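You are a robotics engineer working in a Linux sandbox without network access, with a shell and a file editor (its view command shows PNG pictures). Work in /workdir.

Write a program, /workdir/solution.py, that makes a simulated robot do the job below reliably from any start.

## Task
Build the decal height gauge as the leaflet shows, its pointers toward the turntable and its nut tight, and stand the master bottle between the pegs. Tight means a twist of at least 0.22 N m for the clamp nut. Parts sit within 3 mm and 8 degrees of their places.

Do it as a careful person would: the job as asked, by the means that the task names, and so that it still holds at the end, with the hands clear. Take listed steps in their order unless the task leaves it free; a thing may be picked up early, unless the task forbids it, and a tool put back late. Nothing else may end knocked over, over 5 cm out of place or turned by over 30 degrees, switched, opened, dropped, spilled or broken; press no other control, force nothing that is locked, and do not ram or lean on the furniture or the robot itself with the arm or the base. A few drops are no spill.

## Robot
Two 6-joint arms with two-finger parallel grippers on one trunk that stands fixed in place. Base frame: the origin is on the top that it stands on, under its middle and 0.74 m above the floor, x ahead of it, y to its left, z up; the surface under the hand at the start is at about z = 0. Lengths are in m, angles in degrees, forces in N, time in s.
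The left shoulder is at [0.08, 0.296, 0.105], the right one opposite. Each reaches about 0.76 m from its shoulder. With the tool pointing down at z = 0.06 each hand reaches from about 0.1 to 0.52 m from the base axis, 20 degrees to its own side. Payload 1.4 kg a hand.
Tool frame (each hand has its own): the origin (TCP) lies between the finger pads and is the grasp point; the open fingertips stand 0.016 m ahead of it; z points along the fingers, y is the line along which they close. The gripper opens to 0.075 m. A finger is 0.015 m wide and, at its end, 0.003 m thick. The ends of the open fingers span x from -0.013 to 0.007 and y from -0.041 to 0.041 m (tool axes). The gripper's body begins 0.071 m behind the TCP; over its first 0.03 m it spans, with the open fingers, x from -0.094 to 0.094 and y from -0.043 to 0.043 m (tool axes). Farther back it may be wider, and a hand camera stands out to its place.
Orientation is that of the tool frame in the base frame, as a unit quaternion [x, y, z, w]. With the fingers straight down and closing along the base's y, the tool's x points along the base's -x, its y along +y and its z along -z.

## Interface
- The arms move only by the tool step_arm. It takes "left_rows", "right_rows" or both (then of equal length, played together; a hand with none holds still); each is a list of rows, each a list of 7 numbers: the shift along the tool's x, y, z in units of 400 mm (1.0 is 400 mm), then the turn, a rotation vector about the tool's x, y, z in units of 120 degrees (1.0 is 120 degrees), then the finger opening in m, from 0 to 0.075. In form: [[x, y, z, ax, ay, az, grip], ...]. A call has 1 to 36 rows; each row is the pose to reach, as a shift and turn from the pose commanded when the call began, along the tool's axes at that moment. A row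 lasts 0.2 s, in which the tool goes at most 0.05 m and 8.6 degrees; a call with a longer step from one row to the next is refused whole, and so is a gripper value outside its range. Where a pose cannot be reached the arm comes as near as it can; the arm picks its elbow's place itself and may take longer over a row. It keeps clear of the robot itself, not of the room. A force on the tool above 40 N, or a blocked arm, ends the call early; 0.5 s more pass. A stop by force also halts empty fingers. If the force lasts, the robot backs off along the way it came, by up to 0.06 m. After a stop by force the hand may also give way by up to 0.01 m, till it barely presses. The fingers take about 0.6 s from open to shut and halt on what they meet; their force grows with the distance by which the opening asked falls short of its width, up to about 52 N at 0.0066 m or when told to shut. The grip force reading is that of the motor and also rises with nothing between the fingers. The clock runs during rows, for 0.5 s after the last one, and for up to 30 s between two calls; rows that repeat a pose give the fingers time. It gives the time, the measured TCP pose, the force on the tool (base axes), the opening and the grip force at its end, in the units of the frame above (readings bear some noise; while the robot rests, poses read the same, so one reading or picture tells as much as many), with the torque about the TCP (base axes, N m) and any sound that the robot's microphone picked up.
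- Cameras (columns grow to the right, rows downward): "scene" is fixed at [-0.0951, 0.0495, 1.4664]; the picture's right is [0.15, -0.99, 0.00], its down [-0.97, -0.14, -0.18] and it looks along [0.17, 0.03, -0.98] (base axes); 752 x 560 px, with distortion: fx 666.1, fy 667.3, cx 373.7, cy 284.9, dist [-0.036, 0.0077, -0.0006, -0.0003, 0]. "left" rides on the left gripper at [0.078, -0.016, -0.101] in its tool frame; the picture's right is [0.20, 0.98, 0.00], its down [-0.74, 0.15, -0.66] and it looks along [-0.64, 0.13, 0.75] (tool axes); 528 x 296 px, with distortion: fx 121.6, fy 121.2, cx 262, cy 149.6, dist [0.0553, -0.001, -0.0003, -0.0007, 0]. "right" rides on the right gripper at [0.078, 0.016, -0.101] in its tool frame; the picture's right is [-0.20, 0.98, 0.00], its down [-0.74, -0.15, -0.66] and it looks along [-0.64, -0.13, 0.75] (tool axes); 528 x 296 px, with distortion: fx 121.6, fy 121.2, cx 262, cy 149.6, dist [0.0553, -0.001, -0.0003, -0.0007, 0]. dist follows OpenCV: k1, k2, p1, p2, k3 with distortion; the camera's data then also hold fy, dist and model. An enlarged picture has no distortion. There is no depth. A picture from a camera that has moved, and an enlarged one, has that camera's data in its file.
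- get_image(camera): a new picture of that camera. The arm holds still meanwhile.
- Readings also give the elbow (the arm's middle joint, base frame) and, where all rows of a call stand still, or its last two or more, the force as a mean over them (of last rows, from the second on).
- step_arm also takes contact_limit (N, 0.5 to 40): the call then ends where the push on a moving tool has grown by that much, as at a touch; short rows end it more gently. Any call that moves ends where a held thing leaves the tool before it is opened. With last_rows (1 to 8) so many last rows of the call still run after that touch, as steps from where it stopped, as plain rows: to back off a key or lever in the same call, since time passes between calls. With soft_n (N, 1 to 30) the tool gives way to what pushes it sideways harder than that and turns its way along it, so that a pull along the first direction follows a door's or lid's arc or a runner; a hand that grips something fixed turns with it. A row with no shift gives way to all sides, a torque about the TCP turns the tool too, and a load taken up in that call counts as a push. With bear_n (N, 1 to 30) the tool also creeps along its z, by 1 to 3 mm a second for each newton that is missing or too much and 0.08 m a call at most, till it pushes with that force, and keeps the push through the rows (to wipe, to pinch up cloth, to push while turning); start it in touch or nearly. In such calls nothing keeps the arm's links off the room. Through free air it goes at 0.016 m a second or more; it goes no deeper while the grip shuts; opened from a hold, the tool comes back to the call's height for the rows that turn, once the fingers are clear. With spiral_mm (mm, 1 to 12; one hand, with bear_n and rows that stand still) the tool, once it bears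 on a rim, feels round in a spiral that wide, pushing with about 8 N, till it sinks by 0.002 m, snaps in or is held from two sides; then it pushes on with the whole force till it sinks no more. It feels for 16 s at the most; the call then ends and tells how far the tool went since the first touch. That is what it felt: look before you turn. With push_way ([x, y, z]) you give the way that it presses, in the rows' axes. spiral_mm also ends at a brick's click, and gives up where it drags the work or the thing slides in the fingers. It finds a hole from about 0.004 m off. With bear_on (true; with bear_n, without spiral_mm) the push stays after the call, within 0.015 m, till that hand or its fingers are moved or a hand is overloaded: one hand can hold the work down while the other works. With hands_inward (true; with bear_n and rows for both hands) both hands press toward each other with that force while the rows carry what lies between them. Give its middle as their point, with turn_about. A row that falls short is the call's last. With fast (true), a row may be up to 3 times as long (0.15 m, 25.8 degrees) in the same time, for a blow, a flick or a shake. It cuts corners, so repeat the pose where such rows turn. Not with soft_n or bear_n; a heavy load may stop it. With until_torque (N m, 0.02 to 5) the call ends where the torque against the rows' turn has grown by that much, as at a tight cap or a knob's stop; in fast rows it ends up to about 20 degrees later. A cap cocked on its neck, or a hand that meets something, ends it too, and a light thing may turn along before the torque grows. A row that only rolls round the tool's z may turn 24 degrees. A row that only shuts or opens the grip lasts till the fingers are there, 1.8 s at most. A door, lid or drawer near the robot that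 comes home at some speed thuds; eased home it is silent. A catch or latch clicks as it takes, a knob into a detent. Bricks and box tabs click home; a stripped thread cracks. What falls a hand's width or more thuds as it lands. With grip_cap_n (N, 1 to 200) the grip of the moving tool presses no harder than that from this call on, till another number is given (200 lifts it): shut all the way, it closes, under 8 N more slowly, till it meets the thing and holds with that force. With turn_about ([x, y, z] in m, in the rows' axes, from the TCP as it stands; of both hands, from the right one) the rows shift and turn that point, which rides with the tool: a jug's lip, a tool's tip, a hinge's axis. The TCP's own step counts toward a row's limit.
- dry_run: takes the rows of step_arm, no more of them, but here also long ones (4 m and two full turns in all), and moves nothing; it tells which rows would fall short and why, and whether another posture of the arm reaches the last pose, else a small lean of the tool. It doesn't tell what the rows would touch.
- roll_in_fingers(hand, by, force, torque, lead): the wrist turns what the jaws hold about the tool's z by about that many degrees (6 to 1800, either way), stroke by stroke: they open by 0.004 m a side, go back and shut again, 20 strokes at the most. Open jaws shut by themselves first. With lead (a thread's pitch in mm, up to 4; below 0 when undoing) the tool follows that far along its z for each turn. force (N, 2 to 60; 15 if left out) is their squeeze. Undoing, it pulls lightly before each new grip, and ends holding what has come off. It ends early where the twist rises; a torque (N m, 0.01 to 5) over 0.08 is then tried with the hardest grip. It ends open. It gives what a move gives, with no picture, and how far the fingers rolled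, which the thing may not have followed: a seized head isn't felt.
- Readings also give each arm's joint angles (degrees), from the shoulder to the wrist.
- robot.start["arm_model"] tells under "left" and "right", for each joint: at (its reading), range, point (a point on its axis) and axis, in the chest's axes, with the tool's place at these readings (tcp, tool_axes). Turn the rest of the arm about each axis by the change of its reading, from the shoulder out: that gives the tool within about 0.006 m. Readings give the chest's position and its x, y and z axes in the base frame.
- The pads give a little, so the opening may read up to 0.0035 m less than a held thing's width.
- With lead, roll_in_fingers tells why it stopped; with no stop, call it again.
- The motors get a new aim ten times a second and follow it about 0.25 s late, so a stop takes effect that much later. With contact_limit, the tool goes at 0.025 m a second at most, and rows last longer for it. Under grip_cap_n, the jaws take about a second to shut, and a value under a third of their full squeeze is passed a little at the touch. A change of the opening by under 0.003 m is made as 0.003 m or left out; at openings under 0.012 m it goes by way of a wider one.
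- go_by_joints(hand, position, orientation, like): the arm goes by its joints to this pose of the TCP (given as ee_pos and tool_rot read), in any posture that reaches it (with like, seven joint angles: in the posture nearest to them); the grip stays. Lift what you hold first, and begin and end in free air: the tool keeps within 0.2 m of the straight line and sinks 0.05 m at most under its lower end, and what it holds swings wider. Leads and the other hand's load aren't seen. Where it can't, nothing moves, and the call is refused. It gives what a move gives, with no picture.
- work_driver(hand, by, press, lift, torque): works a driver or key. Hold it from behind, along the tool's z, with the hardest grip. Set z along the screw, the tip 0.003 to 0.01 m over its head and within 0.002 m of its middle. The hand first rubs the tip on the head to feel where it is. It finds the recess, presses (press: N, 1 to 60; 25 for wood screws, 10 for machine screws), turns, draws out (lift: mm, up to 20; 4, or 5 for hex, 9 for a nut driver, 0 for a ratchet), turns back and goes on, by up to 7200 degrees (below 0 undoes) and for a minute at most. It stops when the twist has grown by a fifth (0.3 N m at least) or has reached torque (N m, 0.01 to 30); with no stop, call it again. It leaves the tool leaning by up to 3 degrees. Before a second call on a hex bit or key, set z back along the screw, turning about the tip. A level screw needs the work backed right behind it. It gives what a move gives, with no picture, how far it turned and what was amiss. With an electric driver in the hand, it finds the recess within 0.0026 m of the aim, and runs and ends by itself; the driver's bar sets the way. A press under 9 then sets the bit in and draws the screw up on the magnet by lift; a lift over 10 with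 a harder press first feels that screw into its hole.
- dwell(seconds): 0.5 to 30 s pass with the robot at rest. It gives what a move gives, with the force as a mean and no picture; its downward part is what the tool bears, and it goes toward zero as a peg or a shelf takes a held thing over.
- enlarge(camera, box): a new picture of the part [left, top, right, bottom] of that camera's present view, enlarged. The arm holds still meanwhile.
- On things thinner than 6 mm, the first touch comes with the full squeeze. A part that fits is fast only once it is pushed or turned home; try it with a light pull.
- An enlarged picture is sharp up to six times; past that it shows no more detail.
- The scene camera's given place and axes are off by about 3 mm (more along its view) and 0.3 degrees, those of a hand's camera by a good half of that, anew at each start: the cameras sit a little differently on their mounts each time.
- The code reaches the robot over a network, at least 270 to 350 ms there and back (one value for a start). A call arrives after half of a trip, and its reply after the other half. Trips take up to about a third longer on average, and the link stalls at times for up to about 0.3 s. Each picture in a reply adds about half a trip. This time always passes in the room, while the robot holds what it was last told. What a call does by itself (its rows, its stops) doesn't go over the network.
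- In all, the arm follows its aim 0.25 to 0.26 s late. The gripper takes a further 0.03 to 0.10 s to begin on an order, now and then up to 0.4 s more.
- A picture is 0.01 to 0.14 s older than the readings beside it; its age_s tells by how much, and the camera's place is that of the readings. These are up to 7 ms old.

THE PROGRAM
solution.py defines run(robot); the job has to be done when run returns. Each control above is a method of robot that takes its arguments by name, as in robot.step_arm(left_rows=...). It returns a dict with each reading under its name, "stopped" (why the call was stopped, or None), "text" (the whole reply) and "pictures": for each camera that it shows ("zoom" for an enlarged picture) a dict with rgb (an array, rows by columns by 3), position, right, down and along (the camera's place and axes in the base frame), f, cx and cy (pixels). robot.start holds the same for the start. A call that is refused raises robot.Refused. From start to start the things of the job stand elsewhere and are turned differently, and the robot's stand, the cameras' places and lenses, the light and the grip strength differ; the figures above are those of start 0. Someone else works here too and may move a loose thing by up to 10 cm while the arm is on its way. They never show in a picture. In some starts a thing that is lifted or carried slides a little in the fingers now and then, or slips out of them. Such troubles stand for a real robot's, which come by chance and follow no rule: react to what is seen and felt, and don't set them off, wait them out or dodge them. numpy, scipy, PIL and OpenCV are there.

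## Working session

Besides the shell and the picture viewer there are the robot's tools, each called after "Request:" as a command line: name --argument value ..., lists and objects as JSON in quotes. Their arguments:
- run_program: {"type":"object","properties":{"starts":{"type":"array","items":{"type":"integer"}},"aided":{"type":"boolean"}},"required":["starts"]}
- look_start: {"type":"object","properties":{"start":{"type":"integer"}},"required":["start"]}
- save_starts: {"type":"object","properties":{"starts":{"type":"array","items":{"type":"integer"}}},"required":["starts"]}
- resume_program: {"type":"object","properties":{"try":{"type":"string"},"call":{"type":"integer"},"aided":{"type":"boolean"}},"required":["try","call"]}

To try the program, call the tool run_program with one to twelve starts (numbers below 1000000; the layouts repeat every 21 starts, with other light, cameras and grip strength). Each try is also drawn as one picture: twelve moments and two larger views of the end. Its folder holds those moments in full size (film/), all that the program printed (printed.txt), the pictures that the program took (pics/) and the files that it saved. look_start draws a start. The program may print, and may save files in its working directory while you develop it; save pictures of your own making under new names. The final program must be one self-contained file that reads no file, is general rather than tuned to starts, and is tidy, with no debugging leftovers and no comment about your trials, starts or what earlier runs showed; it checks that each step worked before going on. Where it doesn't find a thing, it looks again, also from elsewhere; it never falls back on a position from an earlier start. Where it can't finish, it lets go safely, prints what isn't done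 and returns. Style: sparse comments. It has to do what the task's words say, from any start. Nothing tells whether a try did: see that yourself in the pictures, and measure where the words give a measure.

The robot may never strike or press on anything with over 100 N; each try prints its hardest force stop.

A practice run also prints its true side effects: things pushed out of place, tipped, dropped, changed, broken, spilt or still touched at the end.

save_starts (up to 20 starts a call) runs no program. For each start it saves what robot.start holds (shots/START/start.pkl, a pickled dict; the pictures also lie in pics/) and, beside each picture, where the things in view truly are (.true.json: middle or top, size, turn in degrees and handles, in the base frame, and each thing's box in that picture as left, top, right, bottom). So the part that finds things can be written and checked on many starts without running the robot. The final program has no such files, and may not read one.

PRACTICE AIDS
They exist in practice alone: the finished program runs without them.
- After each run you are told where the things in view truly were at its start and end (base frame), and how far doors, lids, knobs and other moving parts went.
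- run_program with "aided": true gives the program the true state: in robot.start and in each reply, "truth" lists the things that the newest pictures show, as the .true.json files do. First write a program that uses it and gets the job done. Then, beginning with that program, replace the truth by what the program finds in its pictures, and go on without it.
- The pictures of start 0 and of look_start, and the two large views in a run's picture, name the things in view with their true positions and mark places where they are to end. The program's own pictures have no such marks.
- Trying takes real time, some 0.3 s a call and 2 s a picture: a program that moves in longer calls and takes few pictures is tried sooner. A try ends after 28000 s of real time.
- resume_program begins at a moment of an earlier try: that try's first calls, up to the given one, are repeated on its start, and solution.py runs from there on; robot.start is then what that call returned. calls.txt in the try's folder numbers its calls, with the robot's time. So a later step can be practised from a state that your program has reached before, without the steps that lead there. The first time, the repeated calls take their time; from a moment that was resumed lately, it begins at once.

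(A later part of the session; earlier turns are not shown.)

```bash
cd /workdir; cat src/f_arm.py src/g_room.py src/h_plan.py
```

```text
from e_sight import *
# ---
OPEN = 0.075
PAD = np.array([-0.002, 0, 0.008])  # Where the pads hold a part, in the tool's frame.
FIST = np.array([(-40, 0, -60, 75), (0, 0, -20, 55), (87, 0, -112, 32)]) * MM  # Loose balls about a hand.
MOUNTS = np.array([(77, side * 300 + y, 44, 31) for side in (1, -1) for y in range(-87, 88, 29)]) * MM


def between(A, B, shares):
    turn = rotvec(B[:3, :3] @ A[:3, :3].T)
    return np.array([pose(rot(turn * s) @ A[:3, :3], A[:3, 3] + (B[:3, 3] - A[:3, 3]) * s) for s in shares])


def effort(path):
    """For each step of a joint path, the share of a row that it takes."""
    T = links(path)[:, 5]
    turn = np.arccos(np.clip(((T[1:, :3, :3] * T[:-1, :3, :3]).sum((1, 2)) - 1) / 2, -1, 1))
    return np.max([norm(np.diff(T[:, :3, 3], axis=0)) / 0.04, turn / (7 * DEG),
                   np.abs(np.diff(path, axis=0)).max(1) / (8 * DEG)], 0)


def paced(path, pace=1.0):
    """Rows along a joint path that start and stop gently."""
    done = np.concatenate([[0], np.cumsum(effort(path) + 1e-9)]) / pace
    count = math.ceil(done[-1] + 1.8)
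    speed = np.minimum(np.minimum(np.arange(1, count + 1), np.arange(count, 0, -1)) / 2.8, 1)
    return np.stack([np.interp(np.cumsum(speed) / speed.sum() * done[-1], done, joint) for joint in path.T], 1)


class Arm(ArmModel):
    """Moves an arm. Its joints stick, so fine moves shake their aims by about as much as they lag."""
    SHAKE = np.array([1, 1, -1, 1, -1, 1])
    STIFFNESS = np.array([80, 80, 65, 10, 10, 10])

    def __init__(self, belief, hand, robot):
        super().__init__(belief, hand, robot.start)
        self.robot, self.other, self.reply = robot, None, robot.start
        self.aim, self.droop, self.sure = self.q.copy(), np.array([0, 0.2, 0.2, 0, 0, 0]) * DEG, False
        self.grip, self.load, self.span = OPEN, None, 0.0
        self.parked, self.exit, self.shunned = False, None, []

    @property
    def angles(self):
        return self.q + self.offsets(self.q, self.lean)

    @property
    def slack(self):
        """How far the joints lag behind their aims; they stick the harder the more they carry."""
        return ([0.3, 0.35, 0.3, 0.7, 0.7, 0.75] + np.abs(self.loads(self.q)) * [0, 0.12, 0.13, 0.15, 0.15, 0]) * DEG

    def give(self, q):
        """How far the joints yield to each newton that the fingers carry."""
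        frames = links(q)
        return -jacobian(frames, apply(frames[5], PAD))[2] / self.STIFFNESS

    @property
    def resting(self):
        """The readings at which the present aim would leave the arm if nothing held it back."""
        return self.aim + self.droop + self.payload * self.give(self.q)

    @property
    def goal(self):
        return self.resting + self.offsets(self.resting, 0)

    @property
    def aimed_pose(self):
        return self.root.pose @ links(self.goal)[5]

    @property
    def holds(self):
        """Whether the jaws stand at the width that they should have met."""
        return -min(4.5 * MM, self.span / 2) < self.gap - self.span < 2.5 * MM

    def hull(self, frames):
        """Balls that the other arm keeps clear of: centres and radii."""
        return np.vstack([np.c_[self.balls(frames), self.radii][self.radii > 0.015],
                          np.c_[apply(frames[5], FIST[:2, :3]), FIST[:2, 3]]])

    def solve(self, T):
        return solve_joints(inv(self.root.pose) @ T)

    def leeway(self, angles):
        """How far the nearest joint is from its end; below zero where out of reach."""
        q = angles - self.belief.x[self.zeros]
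        return np.nan_to_num(np.minimum(q - self.low, self.high - q).min(-1), nan=-1)

    def aims_for(self, path):
        return path - self.droop - [self.offsets(q, 0) + self.payload * self.give(q) for q in path - self.belief.x[self.zeros]]

    def hear(self, reply):
        for arm in self, self.other:
            arm.take_reading(reply)
            arm.reply, arm.lean = reply, np.clip((arm.resting - arm.q) / arm.slack, -1, 1)

    def play(self, aims, grip=None, **options):
        """Runs through joint aims, a row each; False if the robot cut that short."""
        aims, self.parked = np.clip(aims, self.low, self.high), False
        self.grip = self.grip if grip is None else float(np.clip(grip, 0, OPEN))
        steps = np.ceil(effort(np.vstack([self.aim, aims])) / 1.2 + 1e-6).astype(int)
        aims = np.vstack([np.linspace(b, a, n, endpoint=False)[::-1] for a, b, n in zip([self.aim, *aims], aims, steps)])
        for part in np.array_split(aims, math.ceil(len(aims) / 36)):
            rows = [[*(T[:3, 3] / 0.4).tolist(), *(rotvec(T[:3, :3]) / (120 * DEG)).tolist(), self.grip]
                    for T in inv(links(self.aim)[5]) @ links(part)[:, 5]]
            self.aim = part[-1]
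            self.hear(self.robot.step_arm(**{self.hand + '_rows': rows}, **options))
            if self.reply['stopped'] or 'out of reach' in self.reply['text']:
                for arm in self, self.other:
                    arm.aim, arm.sure = arm.q.copy(), False
                return False
        return True

    def take_aim(self):
        """In free air: tells the robot the aim outright, as rows only add to the aim that it has."""
        q, s = np.clip(self.aim, self.low + DEG, self.high - DEG), self.side
        T = self.origin @ links(q)[5]
        like = np.array([-s * q[0], q[1], 0, q[2] + 90 * DEG, q[3], s * q[4] + 90 * DEG, -s * q[5]]) / DEG
        try:
            reply = self.robot.go_by_joints(hand=self.hand, position=T[:3, 3].tolist(), like=like.tolist(),
                                            orientation=Rotation.from_matrix(T[:3, :3]).as_quat().tolist())
        except self.robot.Refused:
            return
        self.aim, self.sure = q, True
        self.hear(reply)

    def follow(self, legs, grip=None):
        rows = np.vstack([paced(leg) for leg in legs])
        return self.play(self.aims_for(rows), grip)

    def line(self, T, count):
        """Joint angles along the straight way of the tool from its aim to a pose."""
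        path = self.solve(between(self.aimed_pose, T, np.arange(count + 1) / count))
        if self.leeway(path[1:]).min() < -1.5 * DEG:
            raise Trouble(f'the {self.hand} hand cannot reach that far')
        return path

    def slide(self, path, start=1.2, calm=8):
        """Follows a path a row a step with shaking aims, then lets the shaking die away."""
        aims = self.aims_for(path)
        size = np.concatenate([np.full(len(aims), start), np.linspace(1.5, 0.55, calm)])
        signs = np.where(np.arange(len(size))[::-1] // 2 % 2, -1, 1)
        aims = np.vstack([aims, np.repeat(aims[-1:], calm + 1, 0)])
        return self.play(aims + np.append(size * signs, 0)[:, None] * self.slack * self.SHAKE)

    def glide(self, T, speed=0.035, free=True):
        """Takes the tool straight to a pose; in free air it learns how far the joints rest off their aims."""
        here = self.aimed_pose
        rows = max(norm(T[:3, 3] - here[:3, 3]) / (0.2 * speed), norm(rotvec(T[:3, :3] @ here[:3, :3].T)) / (4 * DEG))
        done = self.slide(self.line(T, math.ceil(rows + 0.01))[1:], calm=14 if free else 10)
        if done and free:
            if self.load:
                give, doubt = self.give(self.q), 0.05 + 0.3 * self.load.kind.weight
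                self.payload += give @ (self.q - self.resting) / (give @ give + (0.2 * DEG / doubt) ** 2)
            self.droop += 0.3 * np.clip(self.q - self.resting, -DEG, DEG)
        return done

    def sweep(self, path, grip=None, **options):
        """Sets the grip, then follows a path a row a step, each joint's aim as far ahead as the joint lags."""
        aims = self.aims_for(path)
        lead = 0.8 * self.slack * np.clip(np.diff(aims, axis=0) / norm(np.diff(aims, axis=0))[:, None] / 0.06, -1, 1)
        return self.play(np.vstack([self.aim, aims[1:] + lead]), grip, **options)

    def dart(self, T, pace=0.6):
        return self.play(self.aims_for(paced(self.line(T, 12), pace)))

    def set_grip(self, width, **options):
        return self.play([self.aim] * 2, width, **options)
from f_arm import *
# ---
class Room:
    """All that one arm must keep clear of."""
    MARGIN = 0.018

    def __init__(self, sight, arm, ceiling=0.0, alone=False, without=()):
        self.arm, self.ceiling = arm, ceiling
        self.things = [(thing, thing.pose, thing.middle) for thing in sight.known() if thing not in (arm.load, *without)]
        self.walls = inv(sight.plate.pose)
        self.balls = np.vstack([POST, arm.other.hull(arm.other.frames)[:2 if alone else None]])
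        self.margins = np.where(arm.ball_links == 5, 3 * MM, 9 * MM)

    def to_things(self, points, radii, lowered=0.0):
        least = np.minimum(points[..., 2] - radii - self.ceiling + lowered, 0.06)
        seen = apply(self.walls, points)
        least = np.minimum(least, np.minimum(BENCH[1, 0] - seen[..., 0], seen[..., 1] - BENCH[0, 1]) - radii - 0.006)
        radii = np.broadcast_to(radii, least.shape)
        flat, low, high = points.reshape(-1, 3), points.min((0, 1)) - 0.1, points.max((0, 1)) + 0.1
        for thing, T, middle in self.things:
            size = thing.kind.shape.radius
            if (middle > low - size).all() and (middle < high + size).all():
                near = (np.square(flat - middle).sum(1).reshape(least.shape) < np.square(radii + size + 0.03))
                gaps = clearance(points[near], T, thing.kind.solids) - radii[near] - thing.vague
                least[near] = np.minimum(least[near], gaps)
        return least.min(1)

    @staticmethod
    def to_balls(points, radii, centres, sizes):
        square = np.square(points).sum(-1)[..., None] + np.square(centres).sum(-1)[..., None, :]
        square -= 2 * points @ np.swapaxes(centres, -1, -2)
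        return (np.sqrt(np.maximum(square, 0)) - sizes - radii[:, None]).min((1, 2))

    def gaps(self, angles, gap, load=None, coarse=False):
        """For each posture the least room about the arm, its fingers at that gap and the points that they hold."""
        arm, link = self.arm, self.arm.ball_links
        frames = arm.root.pose @ links(angles)
        balls, radii = arm.balls(frames), arm.radii + self.margins
        finger = FINGER_POINTS[::3 if coarse else 1] + [0, gap / 2, 0]
        tips = apply(frames[:, 5], np.vstack([finger, finger * [1, -1, 1]] + ([] if load is None else [load])))
        high = balls[:, link > 1], radii[link > 1]
        hand = np.hstack([balls[:, link > 3], tips[:, ::5]]), np.append(radii[link > 3], 0 * tips[0, ::5, 0] + 0.008)
        upper = balls[:, link == 1], radii[link == 1], self.ceiling
        return np.min([self.to_things(*high), self.to_things(*upper), self.to_things(tips, 0.0),
                       self.to_balls(*high, self.balls[:, :3], self.balls[:, 3]),
                       self.to_balls(*hand, self.balls[:, :3], self.balls[:, 3]),
                       self.to_balls(*hand, balls[:, link < 2], arm.radii[link < 2]),
                       self.to_balls(hand[0][:, 4:], hand[1][4:], balls[:, link == 2], arm.radii[link == 2]) + 0.02,
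                       norm(frames[:, 4, :2, 3] - frames[:, 0, :2, 3]) - 0.07], 0)

    def unease(self, angles):
        """The cost of postures: near their joints' ends, stretched, near the robot's body, or like ones that failed."""
        arm, body = self.arm, np.vstack([POST, MOUNTS])
        frames = arm.origin @ links(angles)
        fist, own = apply(frames[:, 5], FIST[:, :3]), arm.ball_links < 2
        room = np.minimum(self.to_balls(fist, FIST[:, 3], body[:, :3], body[:, 3]),
                          self.to_balls(fist, FIST[:, 3], arm.balls(frames)[:, own], arm.radii[own]))
        return (0.15 * np.maximum(0, 10 - arm.leeway(angles) / DEG) + np.maximum(0, 0.8 - room / 0.01)
                + 0.5 * np.abs(angles[:, 4]) + 0.25 * np.abs(angles[:, 5]) + np.square(np.minimum(angles[:, 2] + 0.2, 0)) * 3
                + sum(2.5 * np.exp(-norm(angles - failed) / 0.4) for failed in arm.shunned))

    def path(self, start, end, gap):
        """Corners of a free way between two postures, or None."""
        arm, dice = self.arm, np.random.default_rng(1)
        load = arm.load and apply(inv(arm.pose) @ arm.load.pose, arm.load.kind.shape.skin[::1 if arm.load.kind.height > 0.1 else 4])
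        ends = np.array([start, end])
        tight, weights = self.gaps(ends, gap, load, True) - 0.002, np.array([0.35, 0.4, 0.35, 0.22, 0.17, 0.08])

        def far(a, b):
            return norm((a - b) * weights)

        def free(a, b):
            way = np.linspace(a, b, int(far(a, b) / 0.012) + 2)
            for part in (way[2::5], way) if len(way) > 10 else (way,):
                need = np.minimum((tight + 0.12 * far(part[:, None], ends)).min(1), self.MARGIN)
                if (self.gaps(part, gap, load, True) < need).any():
                    return False
            return True

        def raised(angles, by):
            T = shift(z=by) @ links(angles)[5]
            for lean in np.arange(0, 70, 5) * DEG:
                higher = solve_joints(pose(rot(-lean * turns(2, angles[0])[:, 1]) @ T[:3, :3], T[:3, 3]))
                if arm.leeway(higher) > 2 * DEG:
                    return higher
            return angles

        def shortened(way):
            short = [way[0]]
            while len(way) > 1:
                way = way[next((k for k in range(len(way) - 1, 1, -1) if free(way[0], way[k])), 1):]
                short.append(way[0])
            return short

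        if free(start, end):
            return [start, end]
        heights = links(ends)[:, 5, 2, 3] + arm.origin[2, 3]
        for level in (0.09, 0.13, 0.18, 0.25, 0.32, 0.4, 0.48):
            way = [start, *(raised(a, max(level - z, 0.02)) for a, z in zip(ends, heights)), end]
            if all(free(a, b) for a, b in zip(way, way[1:])):
                return shortened(way)
        trees = [[start]], [[end]]
        for k in range(1200):
            grown, other = trees[k % 2], trees[1 - k % 2]
            if k % 3:
                aim = grown[dice.integers(len(grown))][-1] + dice.normal(0, 0.35, 6)
            else:
                aim = dice.uniform(arm.low, arm.high)
            branch = min(grown, key=lambda way: far(way[-1], aim))
            step = branch[-1] + (aim - branch[-1]) * min(1.0, dice.uniform(0.04, 0.25) / far(aim, branch[-1]))
            if arm.leeway(step) > 2 * DEG and free(branch[-1], step):
                grown.append(branch + [step])
                meeting = min(other, key=lambda way: far(way[-1], step))
                if free(step, meeting[-1]):
                    return shortened((grown[-1] + meeting[::-1])[::-1 if k % 2 else 1])
        return None


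class Station:
    """Where a part rests, on what, how far it must rise to come free, and whether it is threaded on the column."""

    def __init__(self, local, parent=None, depth=0.0, threaded=False):
        self.local, self.parent, self.depth, self.threaded = local, parent, depth, threaded

    def at(self, height):
        return (self.parent.pose if self.parent else np.eye(4)) @ shift(z=height) @ self.local

    def height_of(self, T):
        return float((self.at(1) - self.at(0))[:3, 3] @ (T - self.at(0))[:3, 3])
from g_room import *
# ---
# Choosing how to take a part. A stance gives the tool in the part's frame, how far short of its station it must let
# go, how far it rises from there, and the slant at which it comes to a part that the closing jaws will turn.

Stance = namedtuple('Stance', 'cost tool short rise slant opening angles')
Move = namedtuple('Move', 'cost arm grip pick place station')
Pull = namedtuple('Pull', 'cost arm tool way angles')
NO_MOVE = Move(math.inf, *[None] * 5)
TILTS = np.array([-57, -43, -32, -24, -12, 0, 10, 20, 28, 35, 42, 45, 47, 51, 54, 57, 61, 66, 78, 90, 102, 114, 122]) * DEG
SPARE = 0.005  # Between an open finger and its part.
FINGER_END = (FINGER_RINGS[:, :2].reshape(-1, 3) + [0.6, 0, 1]) * MM - PAD
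FINGERTIP = np.array([0, 0, 0.0158])


def cheapest(moves):
    return min(moves, key=lambda move: move.cost, default=NO_MOVE)


def stands(T):
    return T[2, 2] > 0.9


def copies(kind, T, tool):
    """The turns about its axis that leave a part alike; of a lying round one, those that keep the jaws level."""
    if kind.folds or abs(T[2, 2]) > 0.9:
        return spin(np.arange(kind.folds or 24) * 2 * math.pi / (kind.folds or 24))
    return spin(math.atan2(T[2, 1], T[2, 0]) - math.atan2(tool[1, 1], tool[0, 1]) + np.array([1, -1]) * math.pi / 2)


def grasps(kind, T):
    """Poses of the tool in the frame of a part that rests as at T, but for the part's symmetry; by grip and tilt."""
    found, up = {}, T[2, :3]
    for hold in kind.grips:
        for tilt in TILTS:
            height = max(hold.z, kind.floor + 2 * MM - (FINGER_END @ aimed(0, tilt)[2, :3]).min())
            tool = spin(hold.heading) @ shift(hold.ahead, 0, height) @ aimed(0, tilt) @ shift(*-PAD)
            if not stands(T):
                tools = [tool for tool in copies(kind, T, tool) @ tool if abs((T @ tool)[2, 1]) < 0.1]
                if not tools:
                    continue
                tool = min(tools, key=lambda tool: (T @ tool)[2, 2])
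                sunk = T[2, 3] + (kind.shape.a @ up).min() + 2 * MM - apply(T @ tool, FINGER_END + PAD)[:, 2].min()
                tool = shift(*up * max(sunk, 0)) @ tool
            if height < kind.height + 4.5 * MM:
                found[hold, tilt] = tool
    return found


def slants(kind, rest, T, width):
    """Turns of the tool: about its fingers for a slim round part that stands, else about the upright."""
    if kind.folds or not stands(rest):
        return [T[2, :3] * angle * DEG for angle in (-28, -14, 14, 28)]
    return [EZ * angle * DEG for angle in (-33, -20, 20, 33) if width * abs(angle) < 0.55 and T[2, 0] < -0.7]


def stances(room, kind, stations, tools, slanted=False):
    """For each station, and each grasp that works there, the best way to hold the tool."""
    arm, rows, best = room.arm, [], [{} for _ in stations]
    for n, station in enumerate(stations):
        rest = station.at(0)
        top, middle = apply(rest, kind.shape.a)[:, 2].max(), apply(rest, kind.shape.middle)
        for (hold, tilt), base in tools.items():
            for tool in copies(kind, rest, base) @ base:
                T, short = rest @ tool, 0.0
                if abs(T[2, 1]) > 0.1 or T[2, 2] > 0.1:
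                    continue
                if station.threaded and T[2, 2] < -0.45:
                    palm = apply(tool, (0, 0, -0.059))
                    headroom = palm[2] + (palm[:2] @ tool[:2, 2] + 0.004 * abs(T[2, 0])) / T[2, 2] - 0.008
                    short = max(0.0, station.depth - headroom)
                rise = max(station.depth + 0.02, top + 0.012 - T[2, 3] - ((FINGER_END + PAD) @ T[2, :3]).min())
                lever = norm((T[:3, :3] @ PAD + T[:3, 3] - middle)[:2])
                cost = short / 0.03 + 1.2 * (T[2, 0] + 0.15) ** 2 + 1.5 * hold.awkward + 400 * lever ** 2
                for turn in [0 * EZ] + (slants(kind, rest, T, hold.width) if slanted else []):
                    slant = shift(*PAD) @ pose(rot(turn)) @ shift(*-PAD) if turn.any() else np.eye(4)
                    opening = hold.width + 2 * SPARE + 0.022 * norm(turn)
                    rows.append((n, (hold, tilt), T @ slant, Stance(cost + 7 * norm(turn), tool, short, rise, slant, opening, None)))
    if not rows:
        return best
    heights = np.array([np.linspace(row[3].short, row[3].rise, 3) for row in rows])
    angles = arm.solve(shift(z=heights) @ np.array([row[2] for row in rows])[:, None])
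    ok = np.flatnonzero((arm.leeway(angles).min(1) > 2.5 * DEG) & (np.abs(angles[:, :, 4]) < 70 * DEG).all(1))
    for part in np.array_split(ok, len(ok) // 100 + 1) if len(ok) else ():
        postures = angles[part].reshape(-1, 6)
        gaps = room.gaps(postures, np.repeat([rows[i][3].opening for i in part], 3)).reshape(-1, 3).min(1)
        costs = room.unease(postures).reshape(-1, 3).max(1) + 0.7 * np.maximum(0, 2 - gaps / MM)
        for i, cost in zip(part[gaps > 0.6 * MM], costs[gaps > 0.6 * MM]):
            n, key, T, stance = rows[i]
            stance = stance._replace(cost=stance.cost + cost, angles=angles[i, 0])
            best[n][key] = cheapest([stance, best[n].get(key, stance)])
    return best


def best_move(arm, picks, places, station):
    return cheapest(Move(picks[key].cost + places[key].cost, arm, key[0], picks[key], places[key], station) for key in places)


def free_stations(sight, room, thing, rest, aside=False):
    """Free places on the bench for a part, in several turns: where both arms reach, or out of their ways."""
    kind, dice = thing.kind, np.random.default_rng(2)
    points = ground((0.25, 0), (0.4, 0.8), 0.03, 0.03).reshape(-1, 3)
    points = points[sight.on_bench(points, 0.06)]
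    roots = np.array([arm.origin[:3, 3] for arm in sight.arms])
    reach = norm((points[:, None] - roots)[..., :2])
    rank = reach.max(1) + dice.uniform(0, 0.15, len(points))
    if aside:
        goals = [other.middle for other in sight.known() if other is sight.plate or other.name in ORDER and other is not thing]
        ways = np.vstack([np.linspace(root, goal, 15) for root in roots for goal in goals if norm(goal - root) < 0.76])
        rank = -np.minimum(norm((points[:, None] - ways)[..., :2]).min(1), 0.2) + dice.uniform(0, 0.03, len(points))
    handy = (reach.min(1) > 0.2) & (reach.min(1) < 0.55) & (norm(points[:, :2]) > 0.14)
    points = points[handy][np.argsort(rank[handy])]
    stations, centred = [], shift(*-apply(rest, kind.shape.middle) * [1, 1, 0]) @ rest
    folds = kind.folds if stands(rest) else 1
    yaws = np.arange(0, 360 / folds, 30) * DEG if folds else [0.0]
    for yaw in yaws:
        T = shift(points[:, 0], points[:, 1]) @ spin(yaw) @ centred
        outline = apply(T, kind.shape.skin[::8]) * [1, 1, 0] + [0, 0, 0.006]
        free = (room.to_things(outline, 0.0, 1.0) > 0.02) & sight.on_bench(outline, 0.03).all(1)
        stations += [Station(U) for U in T[free][:max(5, 24 // len(yaws))]]
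    return stations


class Planner:
    """Plans for one part, as if certain others were out of the way."""

    def __init__(self, sight, thing, source, without=()):
        self.sight, self.thing, self.source = sight, thing, source
        self.tools = grasps(thing.kind, source.at(0))
        self.rooms = [Room(sight, arm, alone=True, without=without) for arm in sight.arms]
        self.rooms_after = [Room(sight, arm, alone=True, without=(thing, *without)) for arm in sight.arms]

    def picks(self, slanted):
        found = [stances(room, self.thing.kind, [self.source], self.tools, slanted)[0] for room in self.rooms]
        return [{key: stance for key, stance in picks.items() if not stance.short} for picks in found]

    def moves(self, picks, stations, tools):
        """For each station the best move that starts with one of each arm's picks."""
        places = [stances(room, self.thing.kind, stations, {key: tools[key] for key in pick})
                  for room, pick in zip(self.rooms_after, picks)]
        return [cheapest(best_move(arm, pick, place[n], station) for arm, pick, place in zip(self.sight.arms, picks, places))
                for n, station in enumerate(stations)]

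    def move_toward(self, target, slanted):
        """A move to the target, or to a free place from which the part can get there."""
        kind, picks = self.thing.kind, self.picks(slanted)
        best = self.moves(picks, [target], self.tools)[0]
        for rest in kind.rests[:1 if stands(self.source.at(0)) else 2]:
            if best.cost > 8 and any(picks):
                stations, tools = free_stations(self.sight, self.rooms_after[0], self.thing, rest), grasps(kind, rest)
                ends = [stances(room, kind, [target], tools)[0] for room in self.rooms_after]
                for first, second in zip(self.moves(picks, stations, self.tools), self.moves(ends, stations, tools)):
                    best = cheapest([best, first._replace(cost=first.cost + second.cost + 2)])
        return best

    def move_aside(self):
        stations = free_stations(self.sight, self.rooms_after[0], self.thing, np.eye(4), True)
        moves = self.moves(self.picks(False), stations, self.tools)
        return cheapest(move._replace(cost=move.cost + 0.1 * n) for n, move in enumerate(moves))

    def pulls(self, room):
        """Ways to draw a flat part nearer by a fingertip in its hole; the hand lies on its side to reach so far."""
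        arm, kind, rest = room.arm, self.thing.kind, self.source.at(0)
        out = rest[:2, 3] - arm.origin[:2, 3]
        if not (stands(rest) and kind.height < 1.3 * kind.grips[0].width and norm(out) > 0.5) or self.source.depth:
            return
        bearing, hole = math.atan2(out[1], out[0]), apply(rest, (0, 0, kind.height - 4 * MM))
        outline = apply(rest, kind.shape.skin[::4]) + [0, 0, 0.004]
        for length, swerve in itertools.product((0.1, 0.065, 0.03), (0, -25, 25, -50, 50)):
            way = -length * turns(2, bearing + swerve * DEG)[:, 0]
            steps = np.vstack([0.025 * EZ, np.linspace(0 * way, way, 5), way + 0.025 * EZ])
            if room.to_things(outline + steps[2:6, None], 0.0, 1.0).min() < 2 * MM:
                continue
            for tilt, heading, roll in itertools.product((35, 42, 48, 53, 57), (0, -15, 15, -30, 30), (-90, 90)):
                T = shift(*hole) @ aimed(bearing + heading * DEG, tilt * DEG) @ spin(roll * DEG) @ shift(*-FINGERTIP)
                angles = arm.solve(shift(*steps.T) @ T)
                if arm.leeway(angles).min() > 2.5 * DEG and room.gaps(angles, 0.0, None, True).min() > 1.5 * MM:
                    cost = room.unease(angles).max() + tilt / 20 + abs(swerve) / 30 + 12 - 40 * length
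                    yield Pull(cost, arm, shift(*-rest[:3, 3]) @ T, way, angles[1])

    def plan(self, target):
        """The next step that brings the part nearer to its target."""
        best = self.move_toward(target, False)
        if best.cost > 10 and not self.source.depth:
            best = cheapest([best, self.move_toward(target, True)])
        if best.cost > 14:
            best = cheapest([best, *(pull for room in self.rooms_after for pull in self.pulls(room))])
        return best
```

```bash
cd /workdir; cat src/i_job.py src/j_build.py src/k_nut.py
```

```text
from h_plan import *
# ---
LARGEST_FIRST = ['plate', 'leaflet', 'bottle', 'rack', 'holder', *STACK[1::2], *STACK[::2], 'bush', 'cross', 'nut',
                 'bearing', 'washer', *PEGS, 'column']


class Explorer(Sight):
    """Moves the arms about to see things."""

    def __init__(self, robot):
        super().__init__(robot, Arm)
        self.arms[0].other, self.arms[1].other = self.arms[::-1]
        self.dice = np.random.default_rng(0)

    def missing(self):
        return [self.things[name] for name in LARGEST_FIRST if not self.things[name].known]

    def room(self, arm):
        """An arm's room; whatever has not been found may stand anywhere."""
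        return Room(self, arm, max((thing.kind.height for thing in self.missing() if thing.name != 'holder'), default=0))

    def travel(self, arm, angles, grip=None):
        gap = arm.gap if grip is None else max(arm.gap, grip)
        corners = self.room(arm).path(arm.angles, angles, gap) if arm.leeway(angles) > -DEG else None
        if corners is None:
            raise Trouble(f'no free way for the {arm.hand} arm')
        if not arm.follow([np.linspace(a, b, 25) for a, b in zip(corners, corners[1:])], grip):
            raise Trouble(f'the {arm.hand} arm was stopped on its way')
        if not arm.sure:
            arm.take_aim()

    def raise_hand(self, arm, height):
        """Takes a hand straight up, leaning it only as far as its wrist needs to."""
        T, side, lean, path = links(arm.aim)[5], turns(2, arm.aim[0])[:, 1], 0.0, [arm.aim]
        for z in np.linspace(T[2, 3], max(T[2, 3], height - arm.origin[2, 3]), 11)[1:]:
            while lean < 1.5:
                q = solve_joints(pose(rot(-lean * side) @ T[:3, :3], (*T[:2, 3], z)))
                if q[3] < max(84 * DEG, arm.aim[3] + 1e-3):
                    path.append(q)
                    break
                lean += 0.5 * DEG
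        arm.play(paced(np.array(path), 0.7))
        arm.take_aim()

    def bench_cells(self):
        cells = apply(self.plate.pose, ground(BENCH.mean(0), (BENCH[1] - BENCH[0]) / 2 - 0.015, 0.03, 0.015).reshape(-1, 3))
        reach = np.array([norm(cells - arm.origin[:3, 3]) for arm in self.arms]).min(0)
        cells = cells[(reach < 0.75) & (reach > 0.11) & (norm(cells) > 0.06)]
        for thing in self.known():
            if thing.name in ('leaflet', 'bottle'):
                cells = cells[clearance(cells, thing.pose, thing.kind.solids) > 0.005]
        return cells

    def in_sight(self, view, points):
        X = apply(inv(view.camera.pose), points)
        seen = view.shows(X) & (norm(X) < 1.7 * MM * view.f * (1 if view.camera is self.scene else 0.9))
        screens = self.screens(view)
        screens.radii = screens.radii + 0.012
        seen[seen] = ~screens.hide(X[seen])
        return seen

    def viewpoint(self, room, points, hand_worth):
        """Free postures that leave most of the points open to the scene camera, or show them to the hand's."""
        arm, eye = room.arm, self.scene.pose[:3, 3]
        tries = self.dice.uniform(*np.array([(-110, -28, -45, 15, -35, -100), (110, 30, 30, 82, 35, 100)]) * DEG, (500, 6))
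        if not hand_worth:
            tries[:, 4:] = 0
        tries = tries[room.gaps(tries, OPEN, None, True) > 0.028][:120]
        frames = arm.root.pose @ links(tries)
        X, big = points - eye, arm.radii > 0.018
        fixed = Screens([(thing.kind.shape, shift(*-eye) @ thing.pose) for thing in self.known() if thing.kind.height > 0.1],
                        room.balls[:, :3] - eye, room.balls[:, 3])
        clear, worth = ~fixed.hide(X), []
        for F, balls, angles in zip(frames, arm.balls(frames), tries):
            gain = 1.0 * (clear & ~Screens.crossed(X, balls[big] - eye, arm.radii[big] + 0.02).any(1))
            Y = apply(inv(F[5] @ arm.camera.local), points)
            shown = (np.abs(Y[:, :2]) < Y[:, 2:] * [1.4, 0.85]).all(1) & (norm(Y) < 0.5)
            crowding = max(0.0, 0.3 - F[5, 1, 3] * arm.side) + max(0.0, 0.25 - norm(F[5, :3, 3] - self.plate.middle))
            worth.append(np.maximum(gain, hand_worth * shown).mean() - 0.02 * abs(angles[0]) - crowding * (not hand_worth))
        return tries[np.argsort(worth)[::-1][:4]]

    def go_to_any(self, arm, postures):
        for angles in postures:
            try:
                self.travel(arm, angles)
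                return True
            except Trouble:
                continue
        return False

    def inspect(self, camera, lying):
        view = self.panorama(camera)
        self.track_all(view)
        if camera.bench is None:
            self.learn_bench(view)
        for thing in self.missing() if camera.bench is not None else ():
            if self.plate.known or thing is self.plate:
                strict = not self.things['leaflet'].known and thing.kind.colour in ('white', 'steel')
                if not strict:
                    self.find(view, thing, lying)
        return view

    def get_ready(self):
        """Finds the plate, and with it the bench, while the hands come up to where nothing stands."""
        for stage in range(3):
            for arm in self.arms:
                if stage == 1:
                    self.raise_hand(arm, 0.31)
                if stage == 2:
                    arm.play(paced(np.linspace(arm.aim, [arm.aim[0], -22 * DEG, -10 * DEG, 80 * DEG, 0, 0], 20)))
            self.inspect(self.scene, 0)
            for arm in self.arms:
                if not self.plate.known:
                    self.inspect(arm.camera, 0)
            if stage and self.plate.known:
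                return
        raise Trouble('the base plate is nowhere to be seen')

    def survey(self, wanted):
        """Looks from ever new places until the wanted things are found."""
        cells = self.bench_cells()
        unseen = np.ones(len(cells), bool)
        for turn in range(7):
            if all(thing.known for thing in wanted):
                break
            if unseen.mean() < 0.02:
                unseen[:] = True
            for arm in self.arms:
                self.go_to_any(arm, self.viewpoint(self.room(arm), cells[unseen], 0.5 if turn < 2 else 2.0))
            for camera in (self.scene, *(arm.camera for arm in self.arms)):
                if self.missing():
                    view = self.inspect(camera, 0.62 if turn < 1 else 0.52)
                    unseen &= ~self.in_sight(view, cells) | (turn > 1 and camera is self.scene)

    def park(self, arm, postures=()):
        """Takes an arm out of the scene camera's way and out of that of the other arm in these postures."""
        room = self.room(arm)
        for angles in postures:
            room.balls = np.vstack([room.balls, arm.other.hull(arm.other.root.pose @ links(angles))])
        if arm.parked and room.gaps(arm.angles[None], OPEN, None, True)[0] > 0.02:
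            return
        points = [thing.middle + [0, 0, 0.03] for thing in self.known() if thing.name in ORDER and not thing.placed]
        points += list(apply(self.plate.pose, [(x, 0, z) for x in (-0.07, 0.04) for z in (0.04, 0.1, 0.16, 0.22)]))
        arm.parked = self.go_to_any(arm, self.viewpoint(room, np.array(points), 0))

    def glance(self, camera, point, radius):
        """A picture of all within the radius of a point."""
        X = apply(inv(camera.pose), point)
        zoom = camera.size[1] / camera.focal[1] / 2 * max(X[2], 0) ** 2 / norm(X) / radius
        return self.photo(camera, camera.box(point, np.clip(zoom, 1.25, 6)))

    def look(self, arm, focus, point, radius):
        view = self.glance(arm.camera, point, radius)
        if not arm.load:
            self.track_fingers(view, arm)
        return self.track_all(view, focus)

    def look_for(self, thing, near):
        """Searches about a place for a thing that is not where it was."""
        thing.known, point = False, np.array([*near[:2], 0.02])
        for camera in (self.scene, *(arm.camera for arm in self.arms)):
            X = apply(inv(camera.pose), point)
            if camera is self.scene or norm(X) < min(0.45, 1.6 * X[2]):
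                view = self.glance(camera, point, 0.13 + thing.kind.shape.radius)
                self.track_all(view)
                if camera.bench is None:
                    self.learn_bench(view)
                if camera.bench is not None and self.find(view, thing, 0.6, near[:2], 0.14):
                    return

    def catch_up(self):
        """Finds the things again that the last pictures have missed; tells whether there were any."""
        moved_things = [thing for thing in self.known() if thing.misses]
        for thing in moved_things:
            self.look_for(thing, thing.middle)
        return bool(moved_things)
from i_job import *
# ---
STUD_TOP, SQUARE_TOP = 0.206, 0.179  # Above the column's foot.
THREAD = 0.007  # Where the nut meets the thread, above its home.
HOVER = 0.004


class Builder(Explorer):
    """Takes the parts to their seats."""

    def __init__(self, robot):
        super().__init__(robot)
        plate, cross, column, spindle = self.plate, self.things['cross'], self.things['column'], shift(SPINDLE * MM)
        self.seats = {'bush': Station(spindle @ shift(z=0.012), plate, 0.022),
                      'bearing': Station(spindle @ shift(z=0.012), plate, 0.022),
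                      'cross': Station(spindle @ shift(z=0.023) @ spin(45 * DEG), plate, 0.011),
                      'column': Station(shift(SOCKET * MM, 0, 0.013), plate, 0.019),
                      'bottle': Station(shift(z=0.014), cross, 0.016)}
        for name, turn in zip(PEGS, QUARTERS):
            self.seats[name] = Station(turn @ shift(PEG_CIRCLE * MM, 0, 0.003), cross, 0.011)
        z = 0.024
        for name in STACK + ['washer']:
            self.seats[name] = Station(shift(z=z), column, STUD_TOP - z, True)
            z += KINDS[name].height
        self.home, self.tight = Station(shift(z=z), column), False
        self.seats['nut'] = Station(shift(z=z + THREAD), column, STUD_TOP - z - THREAD, True)

    @staticmethod
    def holds(arm, thing):
        return -4.5 * MM < arm.gap - thing.kind.width < 2.5 * MM

    @staticmethod
    def tool_for(arm, T):
        """The pose of the tool that brings what it holds to T."""
        return T @ inv(arm.load.pose) @ arm.pose

    def jostle(self, station):
        """The cross turns at a touch, and the column has play in its socket."""
        if station.parent is self.things['cross']:
            station.parent.loosen(spread(0.1, (0, 0, 3)))
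        if station.threaded:
            station.parent.loosen(spread(0, (0.3, 0.3, 0.7)))

    def take_hold(self, arm, thing, tool):
        """Closed jaws centre a part and square it up; they leave how far in it sits and its pitch as they were."""
        planned, felt = inv(tool), inv(arm.fingers.pose) @ thing.pose
        at = apply(tool, PAD)
        off = (apply(felt, at) - PAD) * [1, 0, 1]
        pitch = rotvec(felt[:3, :3] @ tool[:3, :3])[1]
        held = shift(*PAD + off) @ spin(pitch, 1) @ shift(*-PAD) @ planned
        thing.attach(arm.fingers, held, spread((0.8, 0.2, 0.8), (0.4, 1.0, 0.4)), PAD)
        thing.play, arm.load, arm.payload = spread((4, 0.3, 4), (1, 6, 1)), thing, thing.kind.weight

    def pick(self, thing, move):
        arm, stance, width = move.arm, move.pick, thing.kind.width

        def grasp(height=0.0):
            return shift(z=height) @ thing.pose @ stance.tool @ inv(arm.fingers.local)

        self.travel(arm, arm.solve(grasp(stance.rise)), width + 2 * SPARE)
        was, spot = thing.pose, apply(grasp(), PAD)
        seen = [self.look(arm, [thing], spot, radius)[0] for radius in (0.1, 0.02 + min(thing.kind.shape.radius, 0.04))]
        thing.misses = int(not any(seen))
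        if self.catch_up() or norm(apply(thing.pose @ inv(was), spot) - spot) > 0.012:
            return False
        ahead = thing.kind.grips[move.key[0]][0]
        back, arm.exit = grasp()[:3, 2] * [1, 1, 0], grasp(stance.rise)
        arm.glide(shift(*back / (norm(back) + 1e-9) * 0.3 * ahead) @ grasp(HOVER))
        self.look(arm, [thing], apply(grasp(), PAD), 0.012 + min(thing.kind.shape.radius, 0.04))
        for attempt in range(3):
            if not arm.glide(grasp(), 0.012, free=attempt == 1):
                raise Trouble(f'the hand met something beside the {thing.name}')
            miss = inv(grasp() @ shift(*PAD)) @ arm.pose @ shift(*PAD)
            if norm(miss[:3, 3]) < 1.4 * MM and norm(rotvec(miss[:3, :3])) < 2 * DEG:
                break
        before = arm.pose
        arm.set_grip(0.0)
        if not self.holds(arm, thing):
            arm.set_grip(width + 2 * SPARE)
            raise Trouble(f'the fingers did not close on the {thing.name}')
        self.take_hold(arm, thing, stance.tool)
        if not arm.glide(shift(z=stance.rise) @ before, 0.04) or not self.holds(arm, thing):
            raise Trouble(f'the {thing.name} did not come up')
        arm.exit = None
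        return True

    def line_up(self, arm, station, turn):
        """Brings the held part right over the mouth of its station."""
        thing, height = arm.load, station.depth + HOVER
        focus = [thing] + [station.parent] * (station.parent not in (None, self.plate))
        for attempt in range(6):
            foot = station.at(height)[:3, 3]
            size = min(thing.kind.shape.radius, 0.045) + 0.014 + 0.15 * (thing.kind.height > 0.1)
            middle = foot + [0, 0, 0.3 * thing.kind.height * (thing.kind.height > 0.1)]
            self.look(arm, focus, middle, 0.11 if attempt == 0 else size)
            if thing.kind.height > 0.1 and station.parent:
                self.look(arm, focus, foot, 0.04 + thing.kind.shape.high[0])
            miss = inv(station.at(height) @ turn) @ thing.pose
            off, askew = norm(miss[:3, 3] * [1, 1, 0.3]), norm(rotvec(miss[:3, :3]))
            if attempt and off < (1.3 + 2 * (station.parent is None)) * MM and askew < 1.5 * DEG:
                return
            if not arm.glide(self.tool_for(arm, station.at(height) @ turn), 0.035) or not self.holds(arm, thing):
                raise Trouble(f'the {thing.name} could not be lined up')

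    def sink(self, arm, station, turn, height):
        """Lowers the held part to a height over its seat, working it about if it catches; tells whether it got there."""
        thing = arm.load
        for radius in (0, 1.5 * MM, 3 * MM):
            if radius:
                circle = [station.at(height) @ turn @ twist([radius * math.cos(a), radius * math.sin(a), 0, 0, 0, 25 * radius * math.sin(2 * a)])
                          for a in np.arange(16) * math.pi / 8]
                arm.slide(arm.solve(self.tool_for(arm, np.array(circle))), calm=0)
            done = arm.glide(self.tool_for(arm, station.at(height) @ turn), 0.03, free=False)
            self.jostle(station)
            if not self.holds(arm, thing):
                raise Trouble(f'the {thing.name} left the fingers')
            if not done or station.height_of(thing.pose) < max(height + 2.5 * MM, 1.8 * MM):
                return done
        return False

    def insert(self, move, turn):
        arm, station = move.arm, move.station
        end = move.place.short or -1.5 * MM
        mouths = [station.depth, station.depth - STUD_TOP + SQUARE_TOP][:1 + station.threaded]
        for attempt in range(3):
            self.line_up(arm, station, turn)
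            if all(self.sink(arm, station, turn, height) for height in [h - 0.006 for h in mouths if h - 0.008 > end] + [end]):
                return
            arm.glide(shift(z=station.depth + HOVER - station.height_of(arm.load.pose)) @ arm.pose, 0.03, free=False)
        raise Trouble(f'the {arm.load.name} does not go home')

    def release(self, move, turn):
        arm, station, thing = move.arm, move.station, move.arm.load
        T = thing.pose
        arm.set_grip(thing.kind.width + 2 * SPARE)
        arm.load, arm.payload = None, 0.0
        if station.parent:
            self.put_on(thing, station, station.local @ turn)
        else:
            self.settle(thing, shift(*(T - station.local @ turn)[:2, 3]) @ station.local @ turn, 2)

    @staticmethod
    def put_on(thing, station, local):
        turnable = bool(thing.kind.folds)
        thing.attach(station.parent, local, spread((0.5, 0.5, 2), (0.7, 0.7, 1.2 * turnable)))
        thing.known, thing.misses, thing.play = True, 0, spread((1, 1, 6), (3, 3, 5 * turnable))

    def leave(self, arm):
        """Takes a hand straight back to where it left the free air."""
        if arm.exit is not None:
            way_out, arm.exit = arm.exit, None
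            arm.glide(way_out, free=False) if arm.load else arm.dart(way_out, 0.4)

    def check_seat(self, arm, thing, seen=()):
        """Looks whether a part that was let go at its seat sits there; else, how far it got."""
        station, turnable = self.seats[thing.name], bool(thing.kind.folds)
        size = min(thing.kind.shape.radius, 0.05) + 0.02
        self.jostle(station)
        if not any([*seen, *self.look(arm, [thing], station.at(0.01)[:3, 3], size)]):
            self.look_along(arm, thing, station)
        height = station.height_of(thing.pose)
        if height > 2 * MM or norm((inv(station.at(0)) @ thing.pose)[:2, 2]) > 6 * DEG:
            raise Trouble(f'the {thing.name} is not on its seat')
        thing.attach(station.parent, shift(z=-height * (thing.name != 'nut')) @ thing.local,
                     spread((0.3, 0.3, 0.15), (0.2, 0.2, 0.8 * turnable)))
        thing.placed, thing.play = True, spread(0.3, (0.5, 0.5, 4 * turnable))

    def look_along(self, arm, thing, station):
        """Searches the whole way onto a station for a part that may have stuck there."""
        rest = shift(z=-station.height_of(thing.pose)) @ thing.pose
        view = self.glance(arm.camera, station.at(station.depth / 2)[:3, 3], 0.03 + station.depth / 2 + thing.kind.height)
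        thing.known = False
        self.track_all(view)
        screens = self.screens(view, thing)
        best = max((self.judge(view, thing, shift(z=z) @ rest, screens, True) for z in np.arange(0, station.depth + 0.004, 0.004)),
                   key=lambda sighting: sighting.score)
        if best.score < 0.4:
            self.settle(thing, rest, 30)
            thing.misses = 1
            raise Trouble(f'the {thing.name} is not at its seat')
        self.put_on(thing, station, inv(station.parent.pose) @ best.pose @ twist(best.fit.motion))

    def place(self, move):
        arm, station, thing = move.arm, move.station, move.arm.load
        turn = move.place.tool @ inv(move.pick.tool)
        aside = self.plate.pose[:3, 0] * 0.02 * (station is self.seats['bottle'])
        self.travel(arm, arm.solve(self.tool_for(arm, shift(*aside) @ station.at(move.place.rise) @ turn)))
        try:
            self.insert(move, turn)
        finally:
            arm.exit = shift(z=move.place.rise - station.height_of(thing.pose)) @ arm.pose
        self.release(move, turn)
        seen = self.look(arm, [thing], station.at(0.01)[:3, 3], min(thing.kind.shape.radius, 0.05) + 0.02)
        self.leave(arm)
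        if station.parent:
            self.check_seat(arm, thing, seen)

    def put_down(self, arm):
        """Puts what a hand holds on a free place of the bench."""
        thing, room, moves = arm.load, self.room(arm), []
        held = Stance(0.0, inv(thing.local), 0.0, 0.0)
        for rest in thing.kind.rests:
            stations = free_stations(self, room, thing, rest)
            for station, places in zip(stations, stances(room, thing.kind, stations, {(0, 0): held.tool})):
                move = best_move(arm, {(0, 0): held}, places, station)
                moves.append(move._replace(cost=move.cost + 5 * (rest[2, 2] < 0.9)))
        if cheapest(moves).cost == math.inf:
            raise Trouble(f'no place to put the {thing.name} down')
        self.place(cheapest(moves))

    def regain(self, arm):
        """After a mishap: gets the hand free and finds out what became of the part that it held."""
        thing = arm.load
        if thing is None or self.holds(arm, thing):
            return self.leave(arm)
        station, T = self.seats[thing.name], thing.pose
        arm.load, arm.payload = None, 0.0
        arm.set_grip(thing.kind.width + 2 * SPARE)
        self.settle(thing, T, 30)
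        self.leave(arm)
        if norm((T - station.at(0))[:2, 3]) < 0.008:
            self.put_on(thing, station, inv(station.parent.pose) @ shift(z=-station.height_of(T)) @ T)
            self.check_seat(arm, thing)
        else:
            thing.misses = 1

    def find_again(self, thing):
        """Makes sure that a part, and all that stands tall, is where it is believed to be."""
        self.catch_up()
        for other in {thing.name: thing, 'bottle': self.things['bottle']}.values():
            if other.known:
                self.track_all(self.glance(self.scene, other.middle, 0.2))
        self.catch_up()
        self.survey([other for other in self.missing() if other is thing or other.kind.height > 0.03])
        if not thing.known:
            raise Trouble(f'the {thing.name} is nowhere to be seen')

    def move_part(self, thing, shunned):
        self.find_again(thing)
        seat = self.seats[thing.name]
        depth = seat.depth - seat.height_of(thing.pose) if thing.parent else 0.012 * (thing.pose[2, 3] > MM)
        source = Station(thing.pose, None, max(depth, 0.0))
        move = plan_move(self, thing, source, seat, shunned)
        ends = source.at(move.pick.rise) @ move.pick.tool, move.station.at(move.place.rise) @ move.place.tool
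        shunned.append(move)
        self.park(move.arm.other, np.linspace(*move.arm.solve(np.array(ends)), 4))
        if self.pick(thing, move):
            self.place(move)
        shunned.pop()

    def fit_part(self, thing):
        shunned, mishap = [], False
        for attempt in range(14):
            try:
                for arm in self.arms if mishap else ():
                    self.regain(arm)
                    if arm.load:
                        self.put_down(arm)
                mishap = False
                if not thing.placed:
                    self.move_part(thing, shunned)
            except Trouble as trouble:
                print(trouble)
                mishap = True
            if thing.placed:
                return
        raise Trouble(f'the {thing.name} could not be fitted')
from j_build import *
# ---
TWIST = 0.42  # N m beyond the joints' friction; well over what counts as tight.
NUT_GAP = 0.052


class Fitter(Builder):
    """Screws the nut down. The wrist cannot stand upright that high, so the whole hand swings about the stud."""

    def widest_swing(self, nut):
        """The arm, its grasp and the turns about the stud, clockwise, of the longest free stroke."""
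        yaws, swings = np.arange(360, -360, -6) * DEG, []
        for arm in self.arms:
            room = Room(self, arm, alone=True)
            for (k, tilt), tool in grasps(nut.kind, np.eye(4)).items():
                angles = arm.solve(self.home.at(0.01) @ spin(yaws) @ tool)
                free = (arm.leeway(angles) > 5 * DEG) & (np.abs(angles[:, 4]) < 60 * DEG) & (0 < tilt < 55 * DEG)
                if free.any():
                    free[free] = room.gaps(angles[free], NUT_GAP, None, True) > 0.003
                steps = np.flatnonzero(free)
                stroke = max(np.split(steps, np.flatnonzero(np.diff(steps) > 1) + 1), key=len)
                if len(stroke) > 7:
                    swings.append((len(stroke) - 15 * norm(nut.middle - arm.origin[:3, 3]) - 3 * tilt, arm, tool, yaws[stroke]))
        if not swings:
            raise Trouble('no hand can turn the nut')
        return max(swings, key=lambda swing: swing[0])[1:]

    @staticmethod
    def twist_on(arm):
        """The clockwise torque about the stud that the motors read."""
        force, torque = (np.array(arm.reply[arm.hand + key]) for key in ('_force', '_ft_torque'))
        return torque[2] - np.cross(arm.pose[:3, :3] @ PAD, force)[2]

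    def tighten(self):
        nut, heights, idle = self.things['nut'], [], []
        arm, tool, yaws = self.widest_swing(nut)

        def poses(yaw, above=0.0):
            return self.home.at(self.home.height_of(nut.pose) + above) @ spin(yaw) @ tool @ inv(arm.fingers.local)

        def turned():
            return middle + wrap(yaw_of(inv(self.home.at(0) @ spin(middle)) @ arm.fingers.pose @ inv(tool)))

        def swing(to, grip, press=0.0, **options):
            shares = np.linspace(0, 1, int(abs(to - turned()) / (6.2 * DEG)) + 2)
            return arm.sweep(arm.solve(poses(turned() + (to - turned()) * shares, -press * shares)), grip, **options)

        def measure():
            nut.loosen(spread((0.1, 0.1, 0.7), (0.3, 0.3, 0)))
            if self.look(arm, [nut], nut.middle - [0, 0, 0.005], 0.03)[0]:
                heights.append(self.home.height_of(nut.pose))

        def inch_on():
            """Turns on in small steps; True once the twist is reached."""
            friction = np.clip(np.median(idle), 0.08, 0.25) if idle else 0.15
            for yaw in np.arange(turned() - 4 * DEG, yaws[-1], -4 * DEG):
                arm.play(arm.aims_for(arm.solve(poses(np.full(2, yaw)))))
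                if self.twist_on(arm) > friction + TWIST:
                    return True
            return False

        middle = yaws.mean()
        self.park(arm.other, arm.solve(poses(yaws[::3], 0.02)))
        self.travel(arm, arm.solve(poses(middle, 0.025)), NUT_GAP)
        self.look(arm, [nut], nut.middle, 0.05)
        arm.exit = poses(middle, 0.025)
        arm.glide(poses(middle))
        for stroke in range(20 + int(4 * math.pi * THREAD / 0.00125 / np.ptp(yaws))):
            swing(yaws[0], NUT_GAP)
            measure()
            stalled = len(heights) > 3 and heights[-4] - heights[-1] < 0.3 * MM
            free = swing(yaws[-1], 0.0, 0.005 if stalled else 0.002, until_torque=0.25)
            if not self.holds(arm, nut):
                raise Trouble('the fingers missed the nut')
            if free:
                idle.append(self.twist_on(arm))
            elif inch_on():
                if self.home.height_of(nut.pose) < 1.5 * MM:
                    break
                swing(yaws[0], 0.0)
        else:
            raise Trouble('the nut does not come tight')
        twist = self.twist_on(arm)
        # Tightening drags the column and its pointers to the end of their play; this brings them back.
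        swing(turned() + 4.5 * DEG, 0.0)
        arm.set_grip(NUT_GAP)
        swing(middle, NUT_GAP)
        self.leave(arm)
        self.tight = True
        print(f'nut tightened; the motors read {twist:.2f} N m')

    def clamp(self):
        for attempt in range(3):
            try:
                return self.tighten()
            except Trouble as trouble:
                print(trouble)
                for arm in self.arms:
                    if arm.exit is not None:
                        arm.set_grip(NUT_GAP)
                        self.leave(arm)
        raise Trouble('the nut could not be tightened')

    def build(self):
        if not self.plate.known:
            self.get_ready()
            self.survey([self.things[name] for name in ORDER + ['leaflet']])
        for name in ORDER:
            if name == 'bottle' and not self.tight:
                self.clamp()
            if not self.things[name].placed:
                self.fit_part(self.things[name])

    def stand_back(self):
        for arm in self.arms:
            try:
                self.leave(arm)
                if arm.load:
                    self.put_down(arm)
            except Trouble as trouble:
                print(trouble)
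            if not arm.load and self.plate.known:
                self.park(arm)


def run(robot):
    fitter = Fitter(robot)
    try:
        fitter.build()
    except (Trouble, robot.Refused) as trouble:
        print(trouble)
    fitter.stand_back()
    undone = [name for name in ORDER if not fitter.things[name].placed] + ['tightening the nut'] * (not fitter.tight)
    print('not done: ' + ', '.join(undone) if undone else 'done')
```

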